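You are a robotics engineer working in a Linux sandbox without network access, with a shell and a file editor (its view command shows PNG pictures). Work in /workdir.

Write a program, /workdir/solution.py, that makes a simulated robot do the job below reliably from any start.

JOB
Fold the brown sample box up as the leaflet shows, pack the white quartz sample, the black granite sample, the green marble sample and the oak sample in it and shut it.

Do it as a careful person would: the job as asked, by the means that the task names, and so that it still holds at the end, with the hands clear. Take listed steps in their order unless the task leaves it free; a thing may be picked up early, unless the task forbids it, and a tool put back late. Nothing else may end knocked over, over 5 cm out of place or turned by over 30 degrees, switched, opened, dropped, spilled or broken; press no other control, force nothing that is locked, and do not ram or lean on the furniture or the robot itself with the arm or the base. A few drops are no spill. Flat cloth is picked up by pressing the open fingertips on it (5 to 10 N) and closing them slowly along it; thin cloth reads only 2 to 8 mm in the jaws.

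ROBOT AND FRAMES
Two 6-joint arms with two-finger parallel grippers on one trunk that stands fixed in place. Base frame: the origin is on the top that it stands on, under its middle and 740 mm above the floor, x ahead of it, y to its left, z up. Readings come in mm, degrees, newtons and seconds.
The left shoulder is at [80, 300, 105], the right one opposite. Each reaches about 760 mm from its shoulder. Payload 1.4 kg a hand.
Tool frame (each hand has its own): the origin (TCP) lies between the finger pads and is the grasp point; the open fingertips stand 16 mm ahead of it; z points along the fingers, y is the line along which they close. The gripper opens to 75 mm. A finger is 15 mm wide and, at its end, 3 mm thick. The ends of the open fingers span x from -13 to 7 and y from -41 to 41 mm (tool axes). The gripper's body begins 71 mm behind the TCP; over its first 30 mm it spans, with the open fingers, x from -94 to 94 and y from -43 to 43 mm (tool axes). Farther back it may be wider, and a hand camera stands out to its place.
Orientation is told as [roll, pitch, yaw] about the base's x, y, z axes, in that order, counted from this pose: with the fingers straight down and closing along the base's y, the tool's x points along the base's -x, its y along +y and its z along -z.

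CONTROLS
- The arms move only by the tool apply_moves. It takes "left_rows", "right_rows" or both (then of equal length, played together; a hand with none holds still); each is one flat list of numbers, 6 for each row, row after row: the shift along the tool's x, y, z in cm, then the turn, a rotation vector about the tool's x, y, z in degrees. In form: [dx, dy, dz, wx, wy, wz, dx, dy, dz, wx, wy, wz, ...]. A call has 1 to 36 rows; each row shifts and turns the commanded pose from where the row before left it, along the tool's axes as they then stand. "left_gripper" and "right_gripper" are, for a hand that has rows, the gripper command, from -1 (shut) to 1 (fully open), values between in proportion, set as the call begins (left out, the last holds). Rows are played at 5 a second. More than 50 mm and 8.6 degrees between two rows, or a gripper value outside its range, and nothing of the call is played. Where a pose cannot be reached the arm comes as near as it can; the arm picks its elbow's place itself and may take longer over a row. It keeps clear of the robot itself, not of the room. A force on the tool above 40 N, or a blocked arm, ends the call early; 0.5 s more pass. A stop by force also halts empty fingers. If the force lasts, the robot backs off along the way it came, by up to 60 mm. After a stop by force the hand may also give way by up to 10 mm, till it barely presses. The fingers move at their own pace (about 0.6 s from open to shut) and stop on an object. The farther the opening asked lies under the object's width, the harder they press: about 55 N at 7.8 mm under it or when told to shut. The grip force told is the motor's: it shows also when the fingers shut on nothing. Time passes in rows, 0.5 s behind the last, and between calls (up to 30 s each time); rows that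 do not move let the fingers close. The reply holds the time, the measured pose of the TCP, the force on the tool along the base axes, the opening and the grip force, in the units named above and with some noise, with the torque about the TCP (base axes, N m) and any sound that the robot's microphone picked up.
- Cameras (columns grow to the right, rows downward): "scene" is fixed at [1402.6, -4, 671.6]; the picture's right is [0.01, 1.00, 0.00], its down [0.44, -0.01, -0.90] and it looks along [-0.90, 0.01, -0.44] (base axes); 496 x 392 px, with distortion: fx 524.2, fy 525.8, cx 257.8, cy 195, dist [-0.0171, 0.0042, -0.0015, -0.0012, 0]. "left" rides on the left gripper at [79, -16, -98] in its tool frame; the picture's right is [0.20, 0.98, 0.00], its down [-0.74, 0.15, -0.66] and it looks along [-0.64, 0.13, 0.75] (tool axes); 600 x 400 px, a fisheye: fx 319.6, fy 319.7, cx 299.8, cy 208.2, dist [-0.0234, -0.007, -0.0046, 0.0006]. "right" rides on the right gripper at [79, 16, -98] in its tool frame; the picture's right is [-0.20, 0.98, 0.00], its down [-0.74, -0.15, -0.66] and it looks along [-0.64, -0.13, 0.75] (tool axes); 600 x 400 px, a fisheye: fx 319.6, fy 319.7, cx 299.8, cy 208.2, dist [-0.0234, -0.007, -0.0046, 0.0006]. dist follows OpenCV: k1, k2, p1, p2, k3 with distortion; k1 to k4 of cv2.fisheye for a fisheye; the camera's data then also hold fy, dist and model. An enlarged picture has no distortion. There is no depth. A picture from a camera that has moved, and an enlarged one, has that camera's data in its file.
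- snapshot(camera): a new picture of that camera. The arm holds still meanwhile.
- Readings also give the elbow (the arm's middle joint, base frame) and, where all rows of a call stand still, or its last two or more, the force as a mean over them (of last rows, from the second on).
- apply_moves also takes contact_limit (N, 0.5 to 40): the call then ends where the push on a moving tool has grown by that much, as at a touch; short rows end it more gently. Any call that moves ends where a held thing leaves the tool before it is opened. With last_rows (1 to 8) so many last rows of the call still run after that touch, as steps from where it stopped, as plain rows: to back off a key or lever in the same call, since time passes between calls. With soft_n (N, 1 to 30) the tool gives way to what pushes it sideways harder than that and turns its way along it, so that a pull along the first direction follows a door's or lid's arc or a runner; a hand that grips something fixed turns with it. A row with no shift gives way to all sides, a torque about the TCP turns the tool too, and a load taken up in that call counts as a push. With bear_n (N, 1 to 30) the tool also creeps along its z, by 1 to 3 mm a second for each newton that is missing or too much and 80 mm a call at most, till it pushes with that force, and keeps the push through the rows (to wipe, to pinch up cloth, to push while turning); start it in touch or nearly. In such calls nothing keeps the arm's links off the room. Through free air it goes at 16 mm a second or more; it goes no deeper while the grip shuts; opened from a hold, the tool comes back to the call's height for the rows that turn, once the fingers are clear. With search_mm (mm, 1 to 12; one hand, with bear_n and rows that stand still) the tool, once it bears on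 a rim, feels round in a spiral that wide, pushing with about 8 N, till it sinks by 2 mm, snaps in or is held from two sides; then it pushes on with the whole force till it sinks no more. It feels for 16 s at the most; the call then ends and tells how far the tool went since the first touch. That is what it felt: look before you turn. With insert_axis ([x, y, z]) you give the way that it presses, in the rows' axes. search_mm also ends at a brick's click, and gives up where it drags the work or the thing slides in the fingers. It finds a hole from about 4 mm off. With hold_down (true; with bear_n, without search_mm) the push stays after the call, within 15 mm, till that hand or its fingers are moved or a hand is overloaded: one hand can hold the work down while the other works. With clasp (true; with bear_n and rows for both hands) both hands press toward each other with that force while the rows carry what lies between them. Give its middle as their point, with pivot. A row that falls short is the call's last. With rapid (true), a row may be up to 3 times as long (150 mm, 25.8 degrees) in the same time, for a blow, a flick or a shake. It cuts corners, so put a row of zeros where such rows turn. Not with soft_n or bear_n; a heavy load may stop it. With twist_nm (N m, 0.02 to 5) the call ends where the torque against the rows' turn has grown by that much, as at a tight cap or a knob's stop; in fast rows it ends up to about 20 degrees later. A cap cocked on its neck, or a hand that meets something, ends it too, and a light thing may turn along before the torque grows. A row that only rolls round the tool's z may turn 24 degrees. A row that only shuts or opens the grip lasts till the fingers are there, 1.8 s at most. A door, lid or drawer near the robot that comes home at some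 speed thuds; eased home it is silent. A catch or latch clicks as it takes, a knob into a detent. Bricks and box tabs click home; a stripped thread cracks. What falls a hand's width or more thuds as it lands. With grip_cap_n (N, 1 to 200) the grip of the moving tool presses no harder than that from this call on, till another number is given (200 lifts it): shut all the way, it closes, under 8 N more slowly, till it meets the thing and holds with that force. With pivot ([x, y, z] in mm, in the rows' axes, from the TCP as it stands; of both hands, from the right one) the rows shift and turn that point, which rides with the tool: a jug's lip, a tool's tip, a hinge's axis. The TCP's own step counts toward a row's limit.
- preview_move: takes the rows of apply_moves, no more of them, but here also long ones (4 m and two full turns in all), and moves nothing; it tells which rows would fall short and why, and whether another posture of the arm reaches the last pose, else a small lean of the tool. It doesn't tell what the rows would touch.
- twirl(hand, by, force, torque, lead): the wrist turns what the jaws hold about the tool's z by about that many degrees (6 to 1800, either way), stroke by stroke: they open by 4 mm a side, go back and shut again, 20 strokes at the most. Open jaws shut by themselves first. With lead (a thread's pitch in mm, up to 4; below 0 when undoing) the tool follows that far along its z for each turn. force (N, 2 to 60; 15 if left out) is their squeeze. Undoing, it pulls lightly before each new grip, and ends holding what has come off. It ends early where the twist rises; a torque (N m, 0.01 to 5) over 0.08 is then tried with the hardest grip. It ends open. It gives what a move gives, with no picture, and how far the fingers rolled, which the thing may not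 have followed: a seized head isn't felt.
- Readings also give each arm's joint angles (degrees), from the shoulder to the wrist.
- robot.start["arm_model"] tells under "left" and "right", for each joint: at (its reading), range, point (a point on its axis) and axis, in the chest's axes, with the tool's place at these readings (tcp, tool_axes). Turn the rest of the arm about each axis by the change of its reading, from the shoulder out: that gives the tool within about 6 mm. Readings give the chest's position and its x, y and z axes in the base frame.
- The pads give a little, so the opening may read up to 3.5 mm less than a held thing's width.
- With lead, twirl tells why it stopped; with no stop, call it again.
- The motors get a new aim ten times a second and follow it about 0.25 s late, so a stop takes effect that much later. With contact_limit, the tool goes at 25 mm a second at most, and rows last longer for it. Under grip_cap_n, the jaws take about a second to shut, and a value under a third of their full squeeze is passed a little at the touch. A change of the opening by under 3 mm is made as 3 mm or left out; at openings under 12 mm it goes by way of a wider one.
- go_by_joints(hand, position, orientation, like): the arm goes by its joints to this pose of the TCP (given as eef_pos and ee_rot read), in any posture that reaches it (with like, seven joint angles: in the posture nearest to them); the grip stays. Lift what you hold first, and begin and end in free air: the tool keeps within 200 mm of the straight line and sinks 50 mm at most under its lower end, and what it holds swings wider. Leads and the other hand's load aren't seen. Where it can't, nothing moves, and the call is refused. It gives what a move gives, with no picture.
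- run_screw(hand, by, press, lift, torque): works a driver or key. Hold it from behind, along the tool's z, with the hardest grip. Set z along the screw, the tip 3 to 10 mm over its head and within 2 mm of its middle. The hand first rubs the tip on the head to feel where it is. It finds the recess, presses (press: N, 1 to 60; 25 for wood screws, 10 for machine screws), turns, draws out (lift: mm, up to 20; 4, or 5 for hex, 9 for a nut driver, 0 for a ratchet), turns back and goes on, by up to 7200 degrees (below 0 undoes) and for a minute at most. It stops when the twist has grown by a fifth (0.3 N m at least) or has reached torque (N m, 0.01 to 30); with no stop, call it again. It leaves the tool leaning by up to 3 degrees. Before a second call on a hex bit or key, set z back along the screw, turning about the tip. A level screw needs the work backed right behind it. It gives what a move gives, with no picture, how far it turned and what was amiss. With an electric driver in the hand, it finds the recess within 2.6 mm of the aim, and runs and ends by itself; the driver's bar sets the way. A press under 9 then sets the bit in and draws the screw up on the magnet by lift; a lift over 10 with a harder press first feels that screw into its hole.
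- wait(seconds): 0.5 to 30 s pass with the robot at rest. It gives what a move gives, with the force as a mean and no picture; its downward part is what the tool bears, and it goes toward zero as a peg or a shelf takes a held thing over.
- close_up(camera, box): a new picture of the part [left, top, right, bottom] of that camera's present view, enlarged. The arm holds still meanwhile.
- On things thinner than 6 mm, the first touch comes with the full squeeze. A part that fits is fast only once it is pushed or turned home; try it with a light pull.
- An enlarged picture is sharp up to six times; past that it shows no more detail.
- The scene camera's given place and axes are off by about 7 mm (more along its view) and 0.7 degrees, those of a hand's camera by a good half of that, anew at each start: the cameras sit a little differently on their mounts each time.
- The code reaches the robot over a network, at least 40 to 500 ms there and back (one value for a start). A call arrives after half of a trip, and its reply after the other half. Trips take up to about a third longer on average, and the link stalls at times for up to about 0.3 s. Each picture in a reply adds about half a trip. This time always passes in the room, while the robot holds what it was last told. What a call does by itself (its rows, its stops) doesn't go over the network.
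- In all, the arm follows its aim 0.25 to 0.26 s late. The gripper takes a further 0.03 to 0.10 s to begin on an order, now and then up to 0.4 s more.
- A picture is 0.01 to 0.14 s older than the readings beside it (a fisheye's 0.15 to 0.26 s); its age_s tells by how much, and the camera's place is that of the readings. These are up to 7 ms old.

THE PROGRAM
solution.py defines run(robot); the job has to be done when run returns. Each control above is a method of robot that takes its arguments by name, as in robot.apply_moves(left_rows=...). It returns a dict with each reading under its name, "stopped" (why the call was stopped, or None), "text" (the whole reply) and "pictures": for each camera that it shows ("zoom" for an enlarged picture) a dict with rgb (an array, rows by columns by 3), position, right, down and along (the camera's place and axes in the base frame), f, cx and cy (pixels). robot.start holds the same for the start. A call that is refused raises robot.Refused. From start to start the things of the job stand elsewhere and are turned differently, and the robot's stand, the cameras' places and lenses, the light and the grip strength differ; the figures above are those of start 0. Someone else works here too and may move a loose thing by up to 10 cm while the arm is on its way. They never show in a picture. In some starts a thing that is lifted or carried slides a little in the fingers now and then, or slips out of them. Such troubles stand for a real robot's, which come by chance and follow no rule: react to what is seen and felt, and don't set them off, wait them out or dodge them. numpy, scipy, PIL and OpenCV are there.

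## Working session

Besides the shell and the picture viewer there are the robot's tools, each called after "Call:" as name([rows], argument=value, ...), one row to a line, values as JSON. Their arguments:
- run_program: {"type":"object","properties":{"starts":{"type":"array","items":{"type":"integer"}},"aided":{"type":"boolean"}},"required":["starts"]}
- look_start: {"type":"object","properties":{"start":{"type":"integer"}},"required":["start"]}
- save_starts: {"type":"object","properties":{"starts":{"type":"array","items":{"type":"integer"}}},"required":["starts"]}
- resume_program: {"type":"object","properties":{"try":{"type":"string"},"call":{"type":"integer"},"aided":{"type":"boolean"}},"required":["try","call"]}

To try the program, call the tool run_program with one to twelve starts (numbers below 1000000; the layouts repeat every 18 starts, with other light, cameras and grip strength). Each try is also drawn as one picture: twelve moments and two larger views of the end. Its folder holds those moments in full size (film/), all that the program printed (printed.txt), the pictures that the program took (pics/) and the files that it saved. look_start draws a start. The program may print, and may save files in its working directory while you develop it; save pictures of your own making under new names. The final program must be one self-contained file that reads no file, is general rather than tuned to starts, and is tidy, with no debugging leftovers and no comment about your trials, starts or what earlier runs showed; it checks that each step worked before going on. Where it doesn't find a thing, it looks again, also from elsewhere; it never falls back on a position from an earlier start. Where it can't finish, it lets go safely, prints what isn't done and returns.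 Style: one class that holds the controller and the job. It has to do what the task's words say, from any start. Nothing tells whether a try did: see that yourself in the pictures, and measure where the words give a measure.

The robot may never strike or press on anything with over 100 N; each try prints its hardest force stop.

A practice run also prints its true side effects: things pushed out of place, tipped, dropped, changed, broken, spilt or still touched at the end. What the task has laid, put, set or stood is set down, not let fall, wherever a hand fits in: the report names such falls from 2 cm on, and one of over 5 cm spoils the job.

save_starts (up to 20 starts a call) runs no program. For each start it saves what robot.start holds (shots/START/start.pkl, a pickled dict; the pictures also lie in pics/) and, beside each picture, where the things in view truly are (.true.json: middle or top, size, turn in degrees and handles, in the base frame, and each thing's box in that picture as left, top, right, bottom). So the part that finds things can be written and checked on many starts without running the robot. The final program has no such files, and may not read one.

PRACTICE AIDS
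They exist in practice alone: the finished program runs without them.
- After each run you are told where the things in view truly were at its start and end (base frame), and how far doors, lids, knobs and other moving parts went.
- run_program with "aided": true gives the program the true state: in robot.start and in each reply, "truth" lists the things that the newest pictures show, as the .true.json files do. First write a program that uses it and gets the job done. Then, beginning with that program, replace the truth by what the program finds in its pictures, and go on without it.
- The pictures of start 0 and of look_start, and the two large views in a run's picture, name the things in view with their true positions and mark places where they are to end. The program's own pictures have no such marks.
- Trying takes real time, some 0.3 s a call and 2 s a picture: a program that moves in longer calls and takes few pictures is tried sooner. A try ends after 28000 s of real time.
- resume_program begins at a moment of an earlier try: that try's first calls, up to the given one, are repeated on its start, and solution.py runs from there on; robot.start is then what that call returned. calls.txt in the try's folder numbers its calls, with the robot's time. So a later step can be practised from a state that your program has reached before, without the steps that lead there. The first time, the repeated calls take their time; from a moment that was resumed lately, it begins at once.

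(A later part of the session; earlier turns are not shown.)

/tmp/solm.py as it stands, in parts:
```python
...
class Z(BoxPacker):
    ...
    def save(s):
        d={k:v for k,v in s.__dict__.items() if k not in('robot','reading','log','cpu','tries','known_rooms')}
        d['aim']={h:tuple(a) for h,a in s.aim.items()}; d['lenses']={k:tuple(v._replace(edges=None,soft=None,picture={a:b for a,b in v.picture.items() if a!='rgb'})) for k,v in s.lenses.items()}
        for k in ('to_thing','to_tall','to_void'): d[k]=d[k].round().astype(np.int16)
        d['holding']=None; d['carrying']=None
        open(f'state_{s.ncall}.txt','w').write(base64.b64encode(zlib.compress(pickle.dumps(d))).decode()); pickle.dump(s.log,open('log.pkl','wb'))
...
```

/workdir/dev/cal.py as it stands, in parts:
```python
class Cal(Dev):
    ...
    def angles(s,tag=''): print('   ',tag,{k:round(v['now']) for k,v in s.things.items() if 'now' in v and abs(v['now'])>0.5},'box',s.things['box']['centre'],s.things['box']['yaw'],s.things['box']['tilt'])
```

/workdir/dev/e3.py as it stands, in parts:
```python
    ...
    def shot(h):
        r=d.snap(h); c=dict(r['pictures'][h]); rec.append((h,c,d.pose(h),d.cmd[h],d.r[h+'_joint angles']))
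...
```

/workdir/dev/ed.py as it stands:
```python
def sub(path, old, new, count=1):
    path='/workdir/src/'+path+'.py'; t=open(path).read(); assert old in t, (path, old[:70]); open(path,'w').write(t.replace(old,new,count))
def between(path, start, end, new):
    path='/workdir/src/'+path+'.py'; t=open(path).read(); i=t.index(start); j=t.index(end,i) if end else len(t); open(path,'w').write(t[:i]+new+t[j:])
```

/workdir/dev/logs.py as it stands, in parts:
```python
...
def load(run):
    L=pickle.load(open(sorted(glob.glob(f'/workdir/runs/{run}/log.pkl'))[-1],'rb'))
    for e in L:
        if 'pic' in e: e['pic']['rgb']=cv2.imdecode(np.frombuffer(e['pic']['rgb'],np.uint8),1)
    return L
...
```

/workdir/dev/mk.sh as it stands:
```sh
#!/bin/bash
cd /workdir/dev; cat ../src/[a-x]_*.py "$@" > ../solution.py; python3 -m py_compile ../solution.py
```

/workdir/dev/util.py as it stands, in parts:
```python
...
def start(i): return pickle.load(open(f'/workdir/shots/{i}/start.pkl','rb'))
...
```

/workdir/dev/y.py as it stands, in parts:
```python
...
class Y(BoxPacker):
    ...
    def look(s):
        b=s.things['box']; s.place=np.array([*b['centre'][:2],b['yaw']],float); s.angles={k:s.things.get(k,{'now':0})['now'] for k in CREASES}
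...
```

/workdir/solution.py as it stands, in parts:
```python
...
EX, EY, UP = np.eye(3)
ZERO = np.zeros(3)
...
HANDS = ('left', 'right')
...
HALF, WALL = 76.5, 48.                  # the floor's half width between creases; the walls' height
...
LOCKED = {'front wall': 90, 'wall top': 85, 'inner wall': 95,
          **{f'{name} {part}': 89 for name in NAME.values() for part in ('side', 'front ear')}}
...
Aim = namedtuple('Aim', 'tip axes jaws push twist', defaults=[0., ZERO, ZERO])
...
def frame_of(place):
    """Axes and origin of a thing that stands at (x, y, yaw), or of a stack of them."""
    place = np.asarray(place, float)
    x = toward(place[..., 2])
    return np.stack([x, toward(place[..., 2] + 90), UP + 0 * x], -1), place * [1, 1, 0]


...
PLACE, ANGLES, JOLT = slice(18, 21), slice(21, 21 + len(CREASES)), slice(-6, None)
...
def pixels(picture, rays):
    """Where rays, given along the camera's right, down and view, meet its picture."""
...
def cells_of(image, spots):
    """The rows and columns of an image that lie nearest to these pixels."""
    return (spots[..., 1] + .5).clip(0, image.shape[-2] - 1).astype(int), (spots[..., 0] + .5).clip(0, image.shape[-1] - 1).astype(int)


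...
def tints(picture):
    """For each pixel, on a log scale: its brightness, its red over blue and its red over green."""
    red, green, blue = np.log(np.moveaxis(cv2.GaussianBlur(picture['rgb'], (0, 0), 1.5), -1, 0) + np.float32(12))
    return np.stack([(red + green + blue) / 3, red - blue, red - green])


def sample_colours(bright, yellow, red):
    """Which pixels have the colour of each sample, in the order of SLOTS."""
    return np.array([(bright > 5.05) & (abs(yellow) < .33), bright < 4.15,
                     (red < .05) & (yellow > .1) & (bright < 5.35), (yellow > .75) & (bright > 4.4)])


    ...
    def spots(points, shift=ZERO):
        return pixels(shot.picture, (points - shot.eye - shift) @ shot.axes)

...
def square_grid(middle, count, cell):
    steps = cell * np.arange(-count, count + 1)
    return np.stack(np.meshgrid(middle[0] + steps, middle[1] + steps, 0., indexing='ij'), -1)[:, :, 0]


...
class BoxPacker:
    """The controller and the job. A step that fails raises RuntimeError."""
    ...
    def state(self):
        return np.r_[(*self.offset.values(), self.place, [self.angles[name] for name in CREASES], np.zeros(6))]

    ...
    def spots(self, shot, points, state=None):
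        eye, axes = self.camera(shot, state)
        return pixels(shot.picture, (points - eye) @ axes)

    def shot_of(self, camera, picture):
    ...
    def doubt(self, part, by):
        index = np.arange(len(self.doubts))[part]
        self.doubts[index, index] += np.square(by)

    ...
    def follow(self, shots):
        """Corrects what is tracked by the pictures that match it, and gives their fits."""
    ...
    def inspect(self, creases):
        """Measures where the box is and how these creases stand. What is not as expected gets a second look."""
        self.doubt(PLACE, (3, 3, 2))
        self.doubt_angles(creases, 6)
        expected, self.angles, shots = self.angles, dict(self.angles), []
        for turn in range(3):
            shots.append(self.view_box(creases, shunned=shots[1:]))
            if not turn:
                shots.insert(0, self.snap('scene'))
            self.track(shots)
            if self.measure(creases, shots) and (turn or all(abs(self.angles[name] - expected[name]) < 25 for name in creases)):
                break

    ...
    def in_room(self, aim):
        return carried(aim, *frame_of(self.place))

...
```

View /tmp/v1.png

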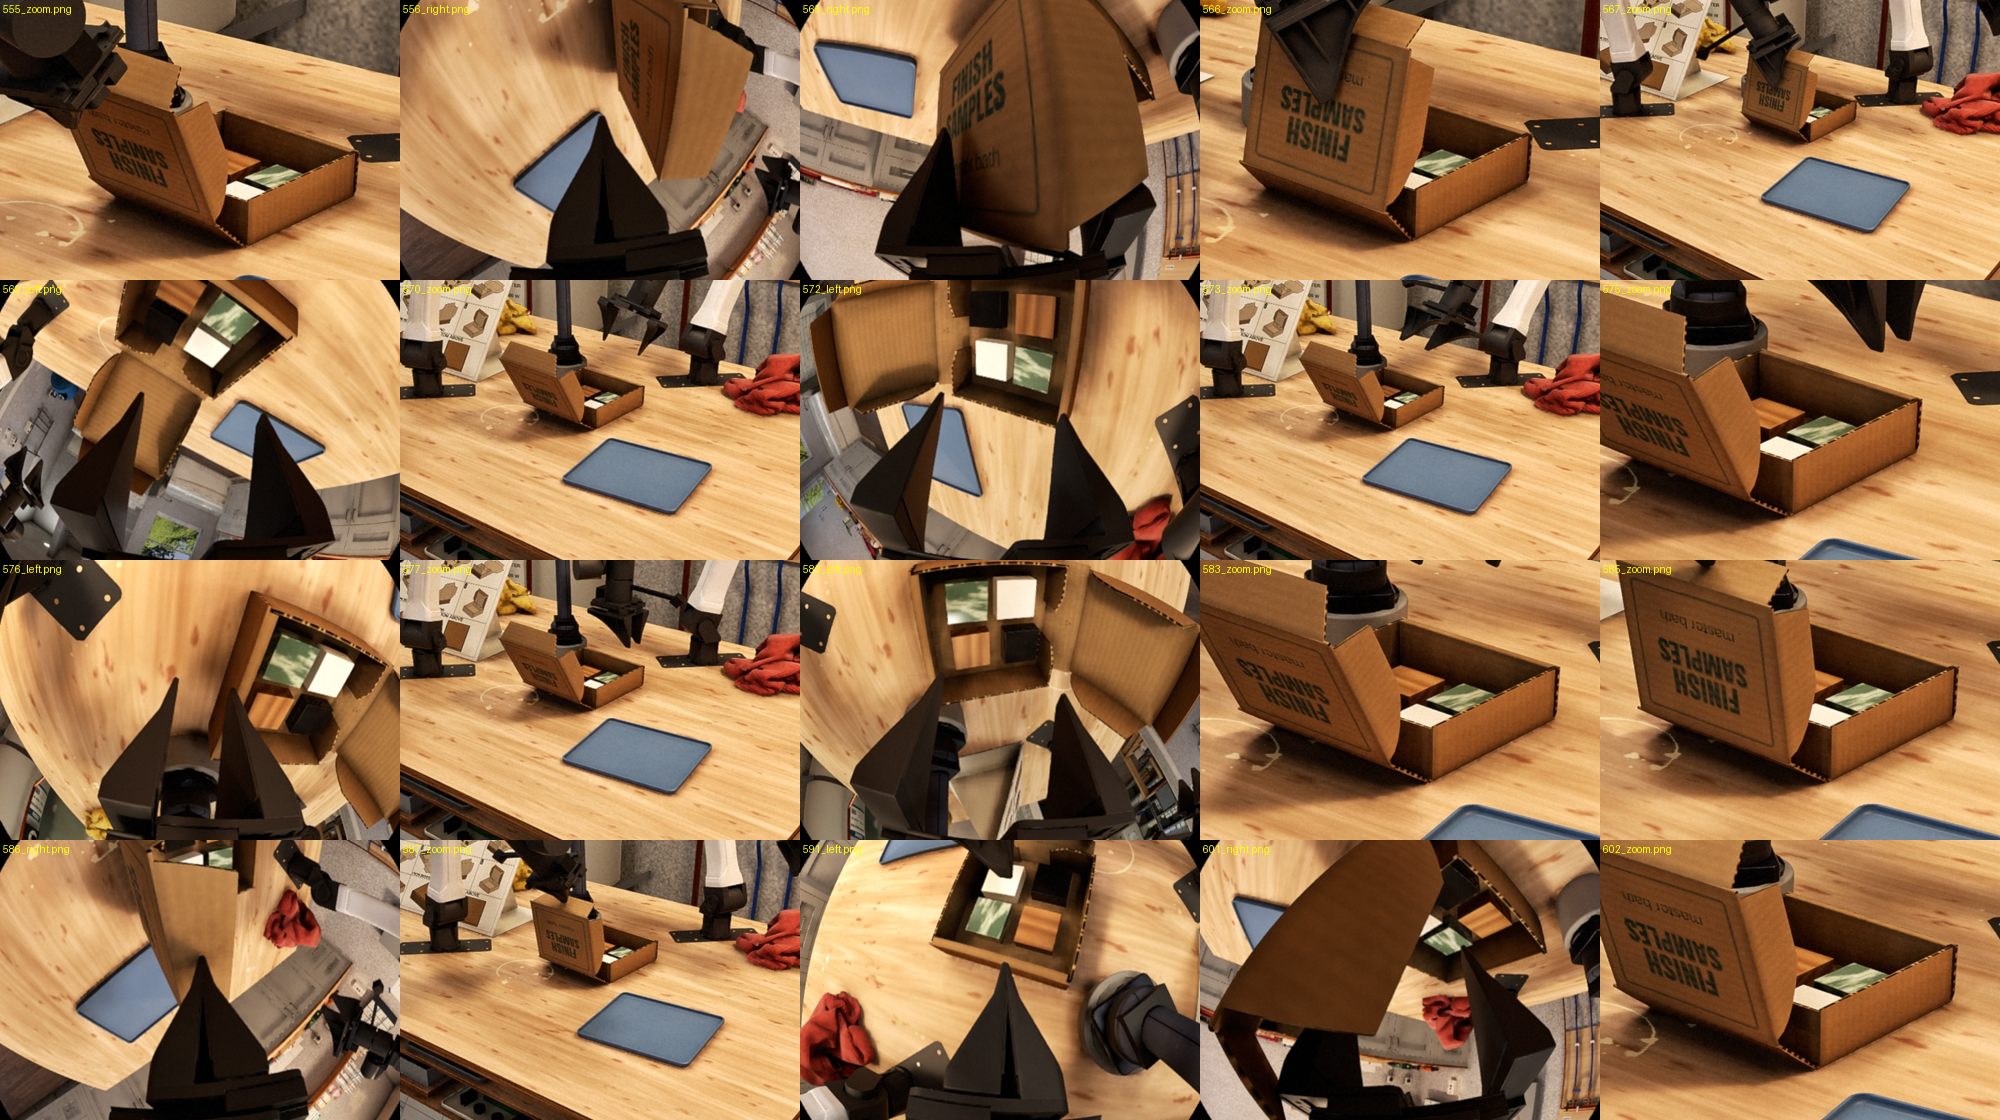

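```bash
cd /workdir; sed -n 1,12p src/e_see.py >/dev/null; grep -n "    def " src/e_see.py; awk '/def track/,/def inspect/' src/e_see.py | head -190; ls dev; ls runs/120_start152/pics | tail -8
```

```text
4:    def state(self):
7:    def camera(self, shot, state=None):
17:    def spots(self, shot, points, state=None):
21:    def shot_of(self, camera, picture):
44:    def snap(self, camera, points=None):
53:    def sighting(self, shot, state):
60:    def slopes(self, shot, state):
62:        def spots(state):
68:    def snapped(self, shot, state, slopes, reaches):
90:    def aligned(self, shot):
102:    def take_in(self, fit):
107:    def outline_scores(self, shot, lines, middle, count, cell, yaws):
126:    def blocks_in(self, shot, middle, reach):
141:    def map_table(self, shots):
176:    def doubt(self, part, by):
180:    def doubt_angles(self, creases, by):
183:    def worth(self, shot, creases):
191:    def view(self, target, creases=None, hands=HANDS, shunned=()):
212:    def view_box(self, creases=(), **options):
218:    def follow(self, shots):
228:    def fits_well(self, shots):
231:    def locate_box(self, shots, place, reach, turn):
245:    def settle_on(self, guesses, shots):
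257:    def survey(self):
266:    def find_box(self, shots):
282:    def measure(self, creases, shots):
302:    def track(self, shots):
311:    def inspect(self, creases):
324:    def find_samples(self, names, middle):
343:    def sample_places(self):
346:    def tray_middle(self):
    def track(self, shots):
        """Follows the box in these pictures. Where they do not show it as they should, it is sought around its place."""
        known = self.offset, self.place, self.angles, self.doubts.copy()
        if not self.fits_well(shots):
            guesses = [known[1], self.place]
            self.offset, self.place, self.angles, self.doubts = known
            wide = self.snap('scene', self.place * [1, 1, 0] + 380 * toward(np.arange(0, 360, 45)))
            self.settle_on(guesses + self.locate_box(shots + [wide], self.place, 130, 39), shots + [wide])

    def inspect(self, creases):
arm.py
arm_009_start1.pkl
arm_009_start11.pkl
blank.py
cal.py
dims.py
e1.py
e10.py
e11.py
e12.py
e13.py
e14.py
e15.py
e16.py
e17.py
e18.py
e19.py
e2.py
e20.py
e21.py
e22.py
e23.py
e24.py
e25.py
e26.py
e27.py
e28.py
e29.py
e3.py
e30.py
e31.py
e32.py
e33.py
e34.py
e35.py
e36.py
e37.py
e38.py
e39.py
e4.py
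e40.py
e41.py
e42.py
e43.py
e44.py
e45.py
e46.py
e47.py
e48.py
e49.py
e5.py
e50.py
e51.py
e52.py
e53.py
e54.py
e55.py
e56.py
e6.py
e7.py
e8.py
e9.py
ed.py
ends.py
fake.py
fing.py
kin.py
last.sh
lib.py
logs.py
map0.pkl
map1.pkl
map10.pkl
map11.pkl
map12.pkl
map13.pkl
map14.pkl
map15.pkl
map16.pkl
map17.pkl
map2.pkl
map3.pkl
map4.pkl
map5.pkl
map6.pkl
map7.pkl
map8.pkl
map9.pkl
mk.sh
mock.py
mockall.sh
mosaic.py
msum.py
off.py
p1.py
p2.py
p3.py
p4.py
p5.py
probe.pkl
probe2.pkl
res.sh
s1.py
sheet.py
sum.py
t_arm.py
t_arm2.py
t_chain.py
t_col.py
t_col0.py
t_col1.py
t_col2.py
t_feas.py
t_feas2.py
t_first.py
t_fit.py
t_g.py
t_k.py
t_map.py
t_tip.py
t_tip2.py
t_v.py
t_w.py
t_w2.py
t_why.py
top.py
util.py
vis.py
xp.py
y.py
z.py
zm.py
587_zoom.json
587_zoom.png
591_left.json
591_left.png
601_right.json
601_right.png
602_zoom.json
602_zoom.png
```

```bash
cd /workdir; cat src/c_pictures.py; cat runs/120_start152/pics/602_zoom.json | head -c 900
```

```text
# ------------------------------------------------------------------------------------ pictures

# A picture with its camera's name and joint angles, the camera's place and axes as seen from the fingertips,
# its edge maps, a function that gives them softened, and which of its pixels are clear of the robot.
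Shot = namedtuple('Shot', 'camera picture joints eye axes edges soft clear')
# Points on straight lines: their ways along them, and whether the line is a dark one or a step in colour.
Lines = namedtuple('Lines', 'points ways dark')
Fit = namedtuple('Fit', 'score match shown state certainty')
# A thing of a sample's size: how clearly it shows, its place, and its share of each sample's colour.
Block = namedtuple('Block', 'merit place shares')
DIRECTIONS = np.arange(0, 180, 15)
GOOD_MATCH = {'scene': .38, 'left': .24, 'right': .24}
MATCH = .2                                                    # the least share of its lines that a picture of the box shows
FINGER = np.array([(14, -4, 4), (14, 7, 4), (-12, -4, 4), (14, -4, -70), (14, 28, -62), (-95, -4, -62), (-95, 15, -62)])

# What is tracked, as one vector: the errors of both arms' joints and of the scene camera, the box's place,
# its creases' angles, and an error of the camera that holds for one picture only.
ERRORS = {'left': slice(0, 6), 'right': slice(6, 12), 'scene': slice(12, 18)}
PLACE, ANGLES, JOLT = slice(18, 21), slice(21, 21 + len(CREASES)), slice(-6, None)
FIRST_DOUBTS = np.r_[[1.5, 1, 1, 1.5, 2, 2.5] * 2, 7, 7, 7, .7, .7, .7, 15, 15, 4, [.3] * len(CREASES), .7, .7, .7, .3, .3, .3]


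def pixels(picture, rays):
    """Where rays, given along the camera's right, down and view, meet its picture."""
    x, y, z = np.moveaxis(rays, -1, 0)
    scale = 1 / np.maximum(z, 1)
    if picture.get('model') == 'fisheye':
        off = np.hypot(x, y) + 1e-9
        angle = np.minimum(np.arctan2(off, z), 1.4)
        scale = angle * np.polyval([*picture['dist'][::-1], 1], angle ** 2) / off
    return np.stack([picture['cx'] + picture['f'] * scale * x, picture['cy'] + picture.get('fy', picture['f']) * scale * y], -1)


def cells_of(image, spots):
    """The rows and columns of an image that lie nearest to these pixels."""
    return (spots[..., 1] + .5).clip(0, image.shape[-2] - 1).astype(int), (spots[..., 0] + .5).clip(0, image.shape[-1] - 1).astype(int)


def direction_across(ways):
    return np.round(azimuth_of(ways) / 15 + 6).astype(int) % len(DIRECTIONS)


def edge_maps(rgb):
    """How strongly [kind, direction, row, column] a picture shows a step in colour (0) and a dark line (1)."""
    red, green, blue = np.log(np.moveaxis(rgb, -1, 0) + np.float32(12))
    tones = np.dstack([(red + green + blue) / 3, 1.25 * (red - blue), 4 * (green - .7 * red - .3 * blue)])
    y, x = np.mgrid[-9:10, -9:10]
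    maps = np.zeros((2, len(DIRECTIONS), *red.shape), np.uint8)
    for index, (c, s) in enumerate(zip(*cos_sin(DIRECTIONS))):
        off, fade = x * c + y * s, np.exp(-(y * c - x * s) ** 2 / 24.5)
        step, bell = off * np.exp(-off ** 2 / 2.4) * fade, np.exp(-off ** 2 / 6.5) * fade
        line = bell * (off ** 2 - np.average(off ** 2, weights=bell))
        strength = np.stack([length(cv2.filter2D(tones, -1, step / abs(step).sum())) / .045,
                             cv2.filter2D(tones[..., 0], -1, line / abs(line).sum()).clip(0) / .0175])
        maps[:, index] = 255 * (strength / (strength + 1)) ** 2
    return maps


def tints(picture):
    """For each pixel, on a log scale: its brightness, its red over blue and its red over green."""
    red, green, blue = np.log(np.moveaxis(cv2.GaussianBlur(picture['rgb'], (0, 0), 1.5), -1, 0) + np.float32(12))
    return np.stack([(red + green + blue) / 3, red - blue, red - green])


def sample_colours(bright, yellow, red):
    """Which pixels have the colour of each sample, in the order of SLOTS."""
    return np.array([(bright > 5.05) & (abs(yellow) < .33), bright < 4.15,
                     (red < .05) & (yellow > .1) & (bright < 5.35), (yellow > .75) & (bright > 4.4)])


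def merged(blocks):
    """Joins what several pictures show of the same blocks. Polished stone can glare white, so white counts least."""
    groups = []
    for block in sorted(blocks, key=lambda block: -block.merit):
        near = [group for group in groups if length((group[0].place - block.place)[:2]) < SAMPLE - 5]
        if not near:
            groups.append([block])
        elif length((near[0][0].place - block.place)[:2]) < SAMPLE / 2:
            near[0].append(block)
    shares = [np.array([block.shares for block in group]) for group in groups]
    return [Block(sum(block.merit for block in group), group[0].place, np.r_[part[:, 0].min(), part[:, 1:].max(0)])
            for group, part in zip(groups, shares)]


def looks_like(shares, name, packed):
    """Whether a block with these shares of each colour can be this sample."""
    shares = {other: share for other, share in zip(SLOTS, shares) if other not in packed}
    return max(shares.values()) <= max(shares[name], .2)


def woody(warmth, yellow, red):
    """Which pixels show wood or card, by their warmth against that of the best lit wood."""
    return ((warmth > -.22) | (yellow > .62) & (warmth > -.6)) & (red < .45)


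def softened(maps, reach, around, kind=np.float32):
    """Edge maps that forgive a miss of `reach` cells, less what the grain shows in the cells around."""
    disc, softs = cv2.getStructuringElement(cv2.MORPH_ELLIPSE, (2 * reach + 1,) * 2), np.empty(maps.shape, kind)
    for index in np.ndindex(maps.shape[:2]):
        soft = cv2.GaussianBlur(cv2.dilate(maps[index], disc), (0, 0), reach) / np.float32(255)
        softs[index] = soft - ndimage.uniform_filter(soft, around) - .02
    return softs


def along_outline(corners, step):
    """Points spread along an outline's longer sides, and their ways."""
    corners = np.array([(x, y, 0.) for x, y in corners])
    for start, way in zip(corners, np.roll(corners, -1, 0) - corners):
        count = round(length(way) / step)
        for part in (np.arange(count) + .5) / max(count, 1):
            yield start + part * way, way / length(way)


def flat_lines():
    """The edges, creases and slots of the flat blank on both of its faces, and the panel that each point is on."""
    def on_crease(point, name):
        return name != 'floor' and abs((point[:2] - PANELS[name].crease) @ PANELS[name].outward[:2]) < .1

    rows = [((sign * x, -69.3, CARD), EX, True, 0) for sign in NAME for x in (31, 42, 53)]
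    for index, (name, panel) in enumerate(PANELS.items()):
        for point, way in along_outline(panel.outline, 9):
            if not any(on_crease(point, child) for child in CREASES if PANELS[child].parent == name):
                rows += [(point + height * UP, way, on_crease(point, name), index) for height in (0, CARD)]
    *lines, owners = map(np.array, zip(*rows))
    return Lines(*lines), owners


FLAT_LINES, OWNERS = flat_lines()
BOUNDS = np.array([(np.min(panel.outline, 0), np.max(panel.outline, 0)) for panel in PANELS.values()])


def box_lines(angles, eye):
    """The card's lines in the box's frame, and how well an eye sees them there. Those of a panel seen edge-on fall together."""
    axes, shifts = map(np.array, zip(*folded(angles).values()))
    points, ways = dot(axes[OWNERS], FLAT_LINES.points[:, None]) + shifts[OWNERS], dot(axes[OWNERS], FLAT_LINES.ways[:, None])
    flat = np.array([0] + [angles[name] for name in CREASES])[OWNERS] < 25
    lines = Lines(points, ways, FLAT_LINES.dark & flat)
    if eye is None:
        return lines, None
    starts, ends = (points - shifts[:, None]) @ axes, (eye - shifts[:, None]) @ axes
    share = (CARD / 2 - starts[..., 2]) / (ends - starts + 1e-9)[..., 2]
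    met = (starts + share[..., None] * (ends - starts))[..., :2]
    hidden = (share > 0) & (share < 1) & (met > BOUNDS[:, :1] - .1).all(-1) & (met < BOUNDS[:, 1:] + .1).all(-1)
    slant = abs(ends[OWNERS, 0, 2] - CARD / 2) / length(eye - points)
    return lines, ~hidden.any(0) * np.clip(slant / .12, .3, 1)


def mount_error(shots, jaws):
    """The shift of a hand's camera that puts the open fingertips where these pictures show them."""
    shot, grey = shots[0], np.max([shot.picture['rgb'] for shot in shots], 0).mean(-1)

    def spots(points, shift=ZERO):
        return pixels(shot.picture, (points - shot.eye - shift) @ shot.axes)

    tips, shown = np.array([(10, side * (jaws / 2 + 1.5), .5) for side in (-1, 1)]), []
    for tip in tips:
        patch = tip + np.arange(-36, 26, .25)[:, None, None] * UP + np.arange(-18, 18, .25)[:, None] * EY
        view = ndimage.gaussian_filter(ndimage.map_coordinates(grey, spots(patch).T[::-1], order=1).T, 1)
        finger, behind = np.percentile(view[:20], 8), np.median(view[-40:])
        labels = ndimage.label(view < (finger + behind) / 2)[0]
        part = labels == np.bincount(labels[:5].ravel(), labels[:5].ravel() > 0).argmax()
        end = np.flatnonzero(part.sum(1) >= 6).max(initial=0)
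        if behind < 1.7 * finger or not 40 < end < len(view) - 8 or part[end - 12].sum() > 40:
            return None
        shown.append(spots(patch[end, part[end - 5]].mean(0)))
    return optimize.least_squares(lambda shift: np.r_[(spots(tips, shift) - shown).ravel() / .6, shift / 3], ZERO).x


def sample_lines():
    corners = mirrored([(SAMPLE / 2, -SAMPLE / 2), (SAMPLE / 2, SAMPLE / 2)])
    rows = [(point + (TRAY_FLOOR + height) * UP, way, False) for point, way in along_outline(corners, 9) for height in (0, SAMPLE_HEIGHT)]
    return Lines(*map(np.array, zip(*rows)))


def square_grid(middle, count, cell):
    steps = cell * np.arange(-count, count + 1)
    return np.stack(np.meshgrid(middle[0] + steps, middle[1] + steps, 0., indexing='ij'), -1)[:, :, 0]


def peaks_of(merits, places, count, spacing):
    """The indices of the highest merits whose places lie well apart."""
    merits, peaks = merits.copy(), []
    for _ in range(count):
        peaks.append(np.unravel_index(merits.argmax(), merits.shape))
        merits[spacing(places, places[peaks[-1]]) < 1] = -np.inf
    return peaks


def viewpoints(hand, target, distances):
    """Aims from which a hand's camera shows a point above its fingers."""
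    axes = np.array([tool(heading, lean, azimuth_of(FOOT[hand] - target)) for heading in range(0, 360, 30) for lean in (0, 15, 30)])
    return stacked([Aim(target - turn @ [82 - .34 * far, -16 * SIDE[hand], .94 * far - 114], turn, 75.) for turn in axes for far in distances])
{"position": [1488.5, -203.4, 682.3], "right": [0.1089, 0.9941, 0.0], "down": [0.4197, -0.046, -0.9065], "along": [-0.9011, 0.0987, -0.4222], "f": 2576.7, "cx": 78.8, "cy": 121.3, "age_s": 0.085}
```

```bash
cd /workdir; sed -n 1,106p src/e_see.py; sed -n 176,230p src/e_see.py; sed -n 282,301p src/e_see.py; cat runs/120_start152/pics/601_right.json
```

```text
    # -------------------------------------------------------------------------------- seeing

    def state(self):
        return np.r_[(*self.offset.values(), self.place, [self.angles[name] for name in CREASES], np.zeros(6))]

    def camera(self, shot, state=None):
        """The true place and axes of the camera that took a picture."""
        state = self.state() if state is None else state
        errors, jolt = state[ERRORS[shot.camera]], state[JOLT]
        if shot.camera == 'scene':
            return shot.eye + errors[:3], turn_by(errors[3:]) @ shot.axes
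        tip, axes = forward(shot.camera, shot.joints + errors)
        axes = turn_by(jolt[3:]) @ axes
        return tip + jolt[:3] + axes @ (shot.eye + self.mount[shot.camera]), axes @ shot.axes

    def spots(self, shot, points, state=None):
        eye, axes = self.camera(shot, state)
        return pixels(shot.picture, (points - eye) @ axes)

    def shot_of(self, camera, picture):
        tip, axes = self.read(camera) if camera in HANDS else (ZERO, np.eye(3))
        edges = edge_maps(picture['rgb'])
        shot = Shot(camera, picture, inverse(camera, tip, axes) if camera in HANDS else None, (picture['position'] - tip) @ axes,
                    axes.T @ np.stack([picture[key] for key in ('right', 'down', 'along')], 1),
                    edges, cache(lambda: softened(edges, 2, 41, np.float16)), np.zeros(edges.shape[2:], np.uint8))
        shot.clear[4:-4, 4:-4] = 1
        if camera in HANDS:
            cv2.circle(shot.clear, (round(picture['cx']), round(picture['cy'])), 400, 0, 160)
            shot.clear[335:] = 0
            for side in (1, -1):
                corners = (FINGER + self.jaws(camera) / 2 * EY) * [1, side, 1]
                cv2.fillConvexPoly(shot.clear, cv2.convexHull(pixels(picture, (corners - shot.eye) @ shot.axes).astype(np.int32)), 0)
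        eye, axes = self.camera(shot)
        parts = [(height * UP, POLE_FOOT_RADIUS if height < POLE_FOOT_HEIGHT else POLE_RADIUS + height / 30) for height in range(10, 700, 20)]
        for hand in HANDS:
            parts += list(zip(balls(hand, self.joints(hand), self.jaws(hand)), RADII))[:FIRST_FOREARM if hand == camera else None]
        for middle, radius in parts:
            ray = (middle - eye) @ axes
            if ray[2] > .3 * length(ray):
                cv2.circle(shot.clear, pixels(picture, ray).astype(int).tolist(), int(picture['f'] * (radius + 5) / length(ray)), 0, -1)
        return shot

    def snap(self, camera, points=None):
        """A new picture. That of the scene camera is enlarged on these points, or on the box."""
        if camera in HANDS:
            return self.shot_of(camera, self.call('snapshot', camera=camera)['pictures'][camera])
        spots = self.spots(self.lenses[camera], self.in_room(Aim(card_points(self.angles)[1], np.eye(3))).tip if points is None else points)
        size = self.lenses[camera].clear.shape[::-1]
        box = np.r_[(spots.min(0) - 12).clip(0, np.subtract(size, 40)), (spots.max(0) + 12).clip(40, size)]
        return self.shot_of(camera, self.call('close_up', camera=camera, box=box.tolist())['pictures']['zoom'])

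    def sighting(self, shot, state):
        """The card's lines as a picture should show them, and how much each point counts."""
        axes, origin = frame_of(state[PLACE])
        lines, seen = box_lines(dict(zip(CREASES, state[ANGLES])), (self.camera(shot, state)[0] - origin) @ axes)
        spots, ahead = self.spots(shot, np.stack([lines.points, lines.points + lines.ways]) @ axes.T + origin, state)
        return Lines(spots, ahead - spots, lines.dark), seen * shot.clear[cells_of(shot.clear, spots)] * length(ahead - spots).clip(max=1)

    def slopes(self, shot, state):
        """How the pixels of the card's lines move with each tracked number: [point, 2, number]."""
        def spots(state):
            axes, origin = frame_of(state[PLACE])
            return self.spots(shot, box_lines(dict(zip(CREASES, state[ANGLES])), None)[0].points @ axes.T + origin, state)

        return np.stack([spots(state + .01 * unit) for unit in np.eye(len(state))], -1) / .01 - spots(state)[..., None] / .01

    def snapped(self, shot, state, slopes, reaches):
        """Draws the card's lines onto the edges nearby. Gives the state, how well it matches and what the picture tells."""
        start, prior = self.state(), np.linalg.inv(self.doubts)
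        for reach in reaches:
            lines, weights = self.sighting(shot, state)
            used, offs = weights > 0, np.arange(-reach, reach + .1, .5)
            normals = (lines.ways[:, ::-1] * [-1, 1] / (length(lines.ways)[:, None] + 1e-9))[used]
            probes = lines.points[used, None] + normals[:, None] * offs[:, None]
            layers = (lines.dark * len(DIRECTIONS) + direction_across(lines.ways))[used, None] + 0 * offs
            found = ndimage.map_coordinates(shot.edges.reshape(-1, *shot.clear.shape), [layers, probes[..., 1], probes[..., 0]], float, 1)
            found *= shot.clear[cells_of(shot.clear, probes)] / 255
            best = (found * np.exp(-(offs / reach) ** 2 / 2.9)).argmax(1)
            strength = found[np.arange(len(best)), best] * (abs(offs[best]) < reach) * weights[used]
            rows, step = dot(np.swapaxes(slopes[used], 1, 2), normals[:, None]), 0 * state
            for _ in range(4):
                trust = strength / (1 + ((offs[best] - rows @ step) / max(1, reach / 4)) ** 2) ** 1.5 / 4
                told = rows.T * trust @ rows
                step = np.linalg.solve(told + prior, rows.T @ (trust * offs[best]) + prior @ (start - state))
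            state = state + step
        matched = strength @ np.exp(-(offs[best] - rows @ step) ** 2 / 2)
        return Fit(matched - (state - start) @ prior @ (state - start) / 2, matched / (weights.sum() + 10), weights.sum(), state, told + prior)

    def aligned(self, shot):
        """The best fit of the box to a picture, sought among all states that the present doubts allow."""
        state = self.state()
        slopes, (lines, weights) = self.slopes(shot, state), self.sighting(shot, state)
        used = weights > 0
        guesses = np.random.default_rng(0).multivariate_normal(0 * state, 1.2 * self.doubts, 4000, method='cholesky')
        cells = cells_of(shot.clear, lines.points[used] + np.moveaxis(slopes[used] @ guesses.T, -1, 0))
        scores = shot.soft()[(1 * lines.dark[used], direction_across(lines.ways[used]), *cells)] * shot.clear[cells] @ weights[used]
        starts = [state, *(state + guesses[np.argsort(-scores)[:6]])]
        state = max((self.snapped(shot, start, slopes, (9, 6, 4)) for start in starts), key=lambda fit: fit.score).state
        return self.snapped(shot, state, self.slopes(shot, state), (4, 3, 3))

    def take_in(self, fit):
        self.offset = {camera: fit.state[part] for camera, part in ERRORS.items()}
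        self.place, self.angles = fit.state[PLACE], dict(zip(CREASES, fit.state[ANGLES]))
        self.doubts[:-6, :-6] = np.linalg.inv(fit.certainty)[:-6, :-6]

    def doubt(self, part, by):
        index = np.arange(len(self.doubts))[part]
        self.doubts[index, index] += np.square(by)

    def doubt_angles(self, creases, by):
        self.doubt([ANGLES.start + CREASES.index(name) for name in creases], by)

    def worth(self, shot, creases):
        """How much a picture tells of the box's place, and of the angles of these creases."""
        state, bent_state = self.state(), self.state()
        bent_state[ANGLES] += 4 * np.isin(CREASES, creases)
        lines, weights = self.sighting(shot, state)
        (x, y), (along_x, along_y) = (self.sighting(shot, bent_state)[0].points - lines.points).T, lines.ways.T
        return np.sqrt(weights.sum()) + 2 * np.sqrt(weights @ abs(x * along_y - y * along_x).clip(max=3))

    def view(self, target, creases=None, hands=HANDS, shunned=()):
        """Takes a picture of a point (of the box, if creases are given), from elsewhere than the shunned ones."""
        options = []
        for hand in hands:
            aims = viewpoints(hand, target, (215, 265) if creases is not None else (250, 300, 350))
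            joints = joints_for(hand, aims)
            middles = balls(hand, joints, 75.)
            rooms = np.min([3 * spare(joints), self.gap_to_all(middles),
                            gap_between_arms(middles, bulk(OTHER[hand], REST[OTHER[hand]])[1]), np.full(len(joints), 30)], 0)
            for index in np.flatnonzero(rooms > ENOUGH):
                shot = self.lenses[hand]._replace(joints=joints[index] - self.offset[hand])
                eye = self.camera(shot)[0]
                merit = (eye - target)[2] / 8 if creases is None else self.worth(shot, creases)
                merit += min([length(eye - self.camera(old)[0]) for old in shunned] + [160]) / 8 + rooms[index] / 3
                options.append((merit - length(joints[index] - self.joints(hand)) / 50, hand, picked(aims, index)))
        if not options:
            raise RuntimeError('no camera gets a view')
        _, hand, aim = max(options, key=lambda option: option[0])
        self.go_to({hand: aim})
        return self.snap(hand)

    def view_box(self, creases=(), **options):
        wanted = np.isin(list(PANELS), creases)[OWNERS]
        points = box_lines(self.angles, None)[0].points
        target = .7 * points[wanted].mean(0) + .3 * points.mean(0) if wanted.any() else points.mean(0) / 2
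        return self.view(self.in_room(Aim(target, np.eye(3))).tip, creases, **options)

    def follow(self, shots):
        """Corrects what is tracked by the pictures that match it, and gives their fits."""
        fits = []
        for shot in shots:
            self.doubt(ERRORS[shot.camera], .1 * (shot.camera in HANDS))
            fits.append(self.aligned(shot))
            if fits[-1].match > MATCH:
                self.take_in(fits[-1])
        return fits

    def fits_well(self, shots):
        return all(fit.shown < 40 or fit.match > GOOD_MATCH[shot.camera] for shot, fit in zip(shots, self.follow(shots)))

    def measure(self, creases, shots):
        """Finds the angles of these creases by trying them all, together with those of the crease that each hangs on.
        Tells whether the pictures leave no doubt."""
        jolts, sure = [fit.state[JOLT] for fit in self.follow(shots)], True
        for name in sorted(creases, key=CREASES.index):
            parent = PANELS[name].parent
            tried = {name: range(-9, 140, 3), **{parent: range(0, 97, 6) for _ in range(parent in creases)}}
            trials, scores = np.array(list(product(*tried.values())), float), []
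            for angles in trials:
                self.angles.update(zip(tried, angles))
                scores.append(0.)
                for shot, jolt in zip(shots, jolts):
                    lines, weights = self.sighting(shot, np.r_[self.state()[:-6], jolt])
                    scores[-1] += shot.soft()[(1 * lines.dark, direction_across(lines.ways), *cells_of(shot.clear, lines.points))] @ weights
            best = trials[np.argmax(scores)]
            self.angles.update(zip(tried, best))
            sure &= max(scores) > np.max(scores, where=abs(trials.sum(1) - best.sum()) > 15, initial=-99) + 2
        self.doubt_angles(creases, 2)
        return self.fits_well(shots) and sure

{"position": [167.6, -162.3, 168.6], "right": [-0.9619, 0.2303, -0.147], "down": [-0.0548, 0.3643, 0.9297], "along": [0.2677, 0.9024, -0.3378], "f": 319.6, "cx": 299.8, "cy": 208.2, "fy": 319.7, "dist": [-0.0234, -0.007, -0.0046, 0.0006], "model": "fisheye", "age_s": 0.214}
```

```bash
cd /workdir; python3 - <<'E'
import sys; sys.path.insert(0,'/workdir/dev')
from ed import *
sub('e_see', '''    def measure(self, creases, shots):
        """Finds the angles of these creases by trying them all, together with those of the crease that each hangs on.
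        Tells whether the pictures leave no doubt."""
        jolts, sure = [fit.state[JOLT] for fit in self.follow(shots)], True
''', '''    def white_inside(self, shot):
        """The share of the box's top through which a picture shows the white sample."""
        top = self.in_room(Aim(square_grid(ZERO, 14, 4.) + WALL * UP, np.eye(3))).tip
        return (sample_colours(*tints(shot.picture))[0] * shot.clear)[cells_of(shot.clear, self.spots(shot, top))].mean()

    def measure(self, creases, shots):
        """Finds the angles of these creases by trying them all, together with those of the crease that each hangs on.
        Tells whether the pictures leave no doubt. An open box's rim looks like a shut lid's edge, so its contents count too."""
        jolts, sure = [fit.state[JOLT] for fit in self.follow(shots)], True
        is_open = 'lid' in creases and max(map(self.white_inside, shots)) > .015
''')
sub('e_see', '''                scores.append(0.)
''', '''                scores.append(-999. if is_open and self.angles['back wall'] + self.angles['lid'] > 150 else 0.)
''')
E
dev/mk.sh; cat > /tmp/t.py <<'E'
import sys,glob,json,re; sys.path.insert(0,'/workdir')
from solution import *
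from PIL import Image
ends={'119_start144':(292,-91,9),'119_start146':(233,-160,18),'119_start148':(338,-152,18),'119_start150':(197,32,-160),'119_start151':(225,-152,11),'119_start158':(220,-155,-5),'119_start163':(236,99,178),'119_start153':(263,-136,5),
'120_start152':(187,2,-141),'120_start154':(261,26,-150),'120_start155':(311,-83,-1),'120_start156':(424,83,142),'120_start157':(200,161,171),'120_start159':(236,-158,17),'120_start160':(234,-174,19),'120_start161':(281,-15,-169)}
tiles=[]
for run,place in ends.items():
    ps=sorted(glob.glob(f'/workdir/runs/{run}/pics/*.png')); out=[]
    for p in ([q for q in ps if re.search('_(left|right).png',q)][-1],[q for q in ps if 'zoom' in q][-1]):
        pic=json.load(open(p[:-3]+'json')); pic['rgb']=np.array(Image.open(p).convert('RGB'))
        B,o=frame_of(place); top=(square_grid(ZERO,14,4.)+WALL*UP)@B.T+o
        ax=np.stack([pic[k] for k in ('right','down','along')],1)
        m=sample_colours(*tints(pic))[0]; c=cells_of(m,pixels(pic,(top-pic['position'])@ax))
        out.append(round(m[c].mean(),3))
        im=pic['rgb'].copy(); im[m]=(255,0,255); im[c]=(0,255,255); tiles.append(cv2.resize(im,(250,170),interpolation=cv2.INTER_AREA))
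    print(run,out)
Image.fromarray(np.vstack([np.hstack(tiles[i:i+8]) for i in range(0,32,8)])).save('/tmp/v1.png')
E
OMP_NUM_THREADS=1 python3 /tmp/t.py; grep -n "def in_room" -A4 src/*.py
```

```text
119_start144 [np.float64(0.0), np.float64(0.0)]
119_start146 [np.float64(0.0), np.float64(0.0)]
119_start148 [np.float64(0.0), np.float64(0.0)]
119_start150 [np.float64(0.0), np.float64(0.0)]
119_start151 [np.float64(0.0), np.float64(0.004)]
119_start158 [np.float64(0.0), np.float64(0.0)]
119_start163 [np.float64(0.0), np.float64(0.609)]
119_start153 [np.float64(0.0), np.float64(0.004)]
120_start152 [np.float64(0.057), np.float64(0.0)]
120_start154 [np.float64(0.0), np.float64(0.007)]
120_start155 [np.float64(0.0), np.float64(0.0)]
120_start156 [np.float64(0.0), np.float64(0.428)]
120_start157 [np.float64(0.0), np.float64(0.027)]
120_start159 [np.float64(0.0), np.float64(0.0)]
120_start160 [np.float64(0.0), np.float64(0.0)]
120_start161 [np.float64(0.0), np.float64(0.0)]
src/f_plan.py:4:    def in_room(self, aim):
src/f_plan.py-5-        return carried(aim, *frame_of(self.place))
src/f_plan.py-6-
src/f_plan.py-7-    def in_box(self, aim):
src/f_plan.py-8-        axes, origin = frame_of(self.place)
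```

View /tmp/v1.png

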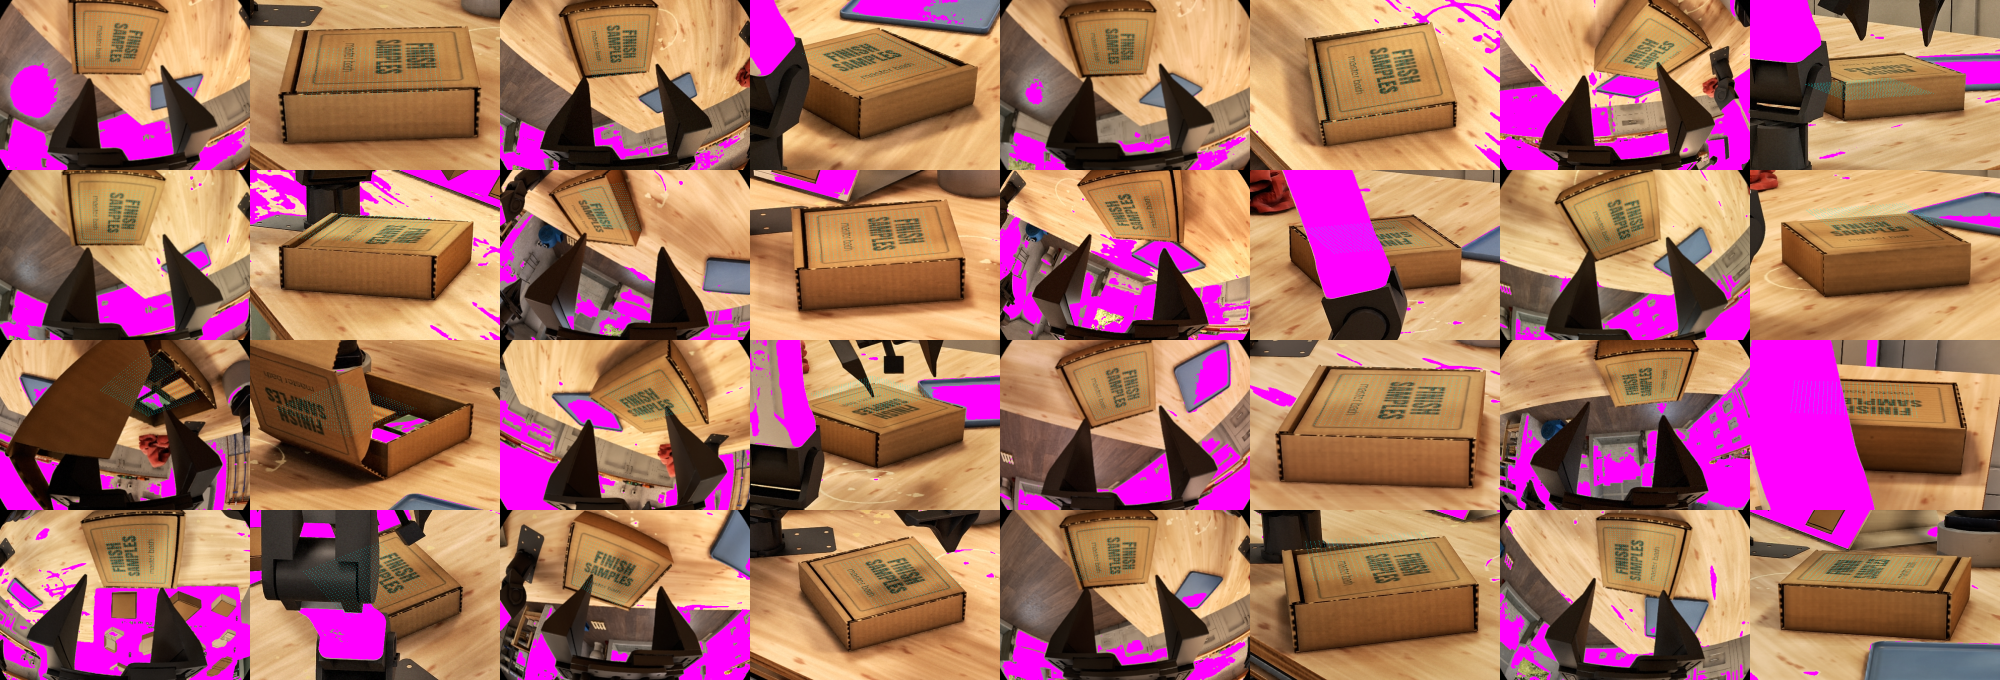

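```bash
cd /workdir; python3 - <<'E'
import sys; sys.path.insert(0,'/workdir/dev')
from ed import *
sub('e_see', "        is_open = 'lid' in creases and max(map(self.white_inside, shots)) > .015\n",
 "        is_open = 'lid' in creases and any(self.white_inside(shot) > .015 for shot in shots if shot.camera in HANDS)\n")
sub('e_see', '''What is not as expected gets a second look."""''', '''The lid, and what is not as expected, gets a second look."""''')
sub('e_see', '''            if self.measure(creases, shots) and (turn or all(abs(self.angles[name] - expected[name]) < 25 for name in creases)):
''', '''            sure = self.measure(creases, shots)
            if sure and (turn or 'lid' not in creases and all(abs(self.angles[name] - expected[name]) < 25 for name in creases)):
''')
E
dev/mk.sh; diff /tmp/final_2003.py solution.py; cp solution.py /tmp/final_2112.py; cat > /tmp/t2.py <<'E'
import sys,json,pickle,glob; sys.path.insert(0,'/workdir')
from solution import *
from PIL import Image
class R: start=pickle.load(open(sorted(glob.glob('/workdir/shots/*/start.pkl'))[0],'rb'))
s=BoxPacker(R); s.place=np.array([300.,0,0]); s.angles.update({**LOCKED,'back wall':88.,'lid':90.})
shots=[s.shot_of(c,p) for c,p in R.start['pictures'].items()]
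print([s.white_inside(x) for x in shots]); s.white_inside=lambda shot:1.
print(s.measure(['back wall','lid'],shots), s.angles['back wall'], s.angles['lid'])
E
OMP_NUM_THREADS=1 timeout 60 python3 /tmp/t2.py
```

```text
1118a1119,1123
>     def white_inside(self, shot):
>         """The share of the box's top through which a picture shows the white sample."""
>         top = self.in_room(Aim(square_grid(ZERO, 14, 4.) + WALL * UP, np.eye(3))).tip
>         return (sample_colours(*tints(shot.picture))[0] * shot.clear)[cells_of(shot.clear, self.spots(shot, top))].mean()
> 
1121c1126
<         Tells whether the pictures leave no doubt."""
---
>         Tells whether the pictures leave no doubt. An open box's rim looks like a shut lid's edge, so its contents count too."""
1122a1128
>         is_open = 'lid' in creases and any(self.white_inside(shot) > .015 for shot in shots if shot.camera in HANDS)
1129c1135
<                 scores.append(0.)
---
>                 scores.append(-999. if is_open and self.angles['back wall'] + self.angles['lid'] > 150 else 0.)
1149c1155
<         """Measures where the box is and how these creases stand. What is not as expected gets a second look."""
---
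>         """Measures where the box is and how these creases stand. The lid, and what is not as expected, gets a second look."""
1158c1164,1165
<             if self.measure(creases, shots) and (turn or all(abs(self.angles[name] - expected[name]) < 25 for name in creases)):
---
>             sure = self.measure(creases, shots)
>             if sure and (turn or 'lid' not in creases and all(abs(self.angles[name] - expected[name]) < 25 for name in creases)):
[np.float64(0.0), np.float64(0.0), np.float64(0.0)]
False 0.0 42.0
```

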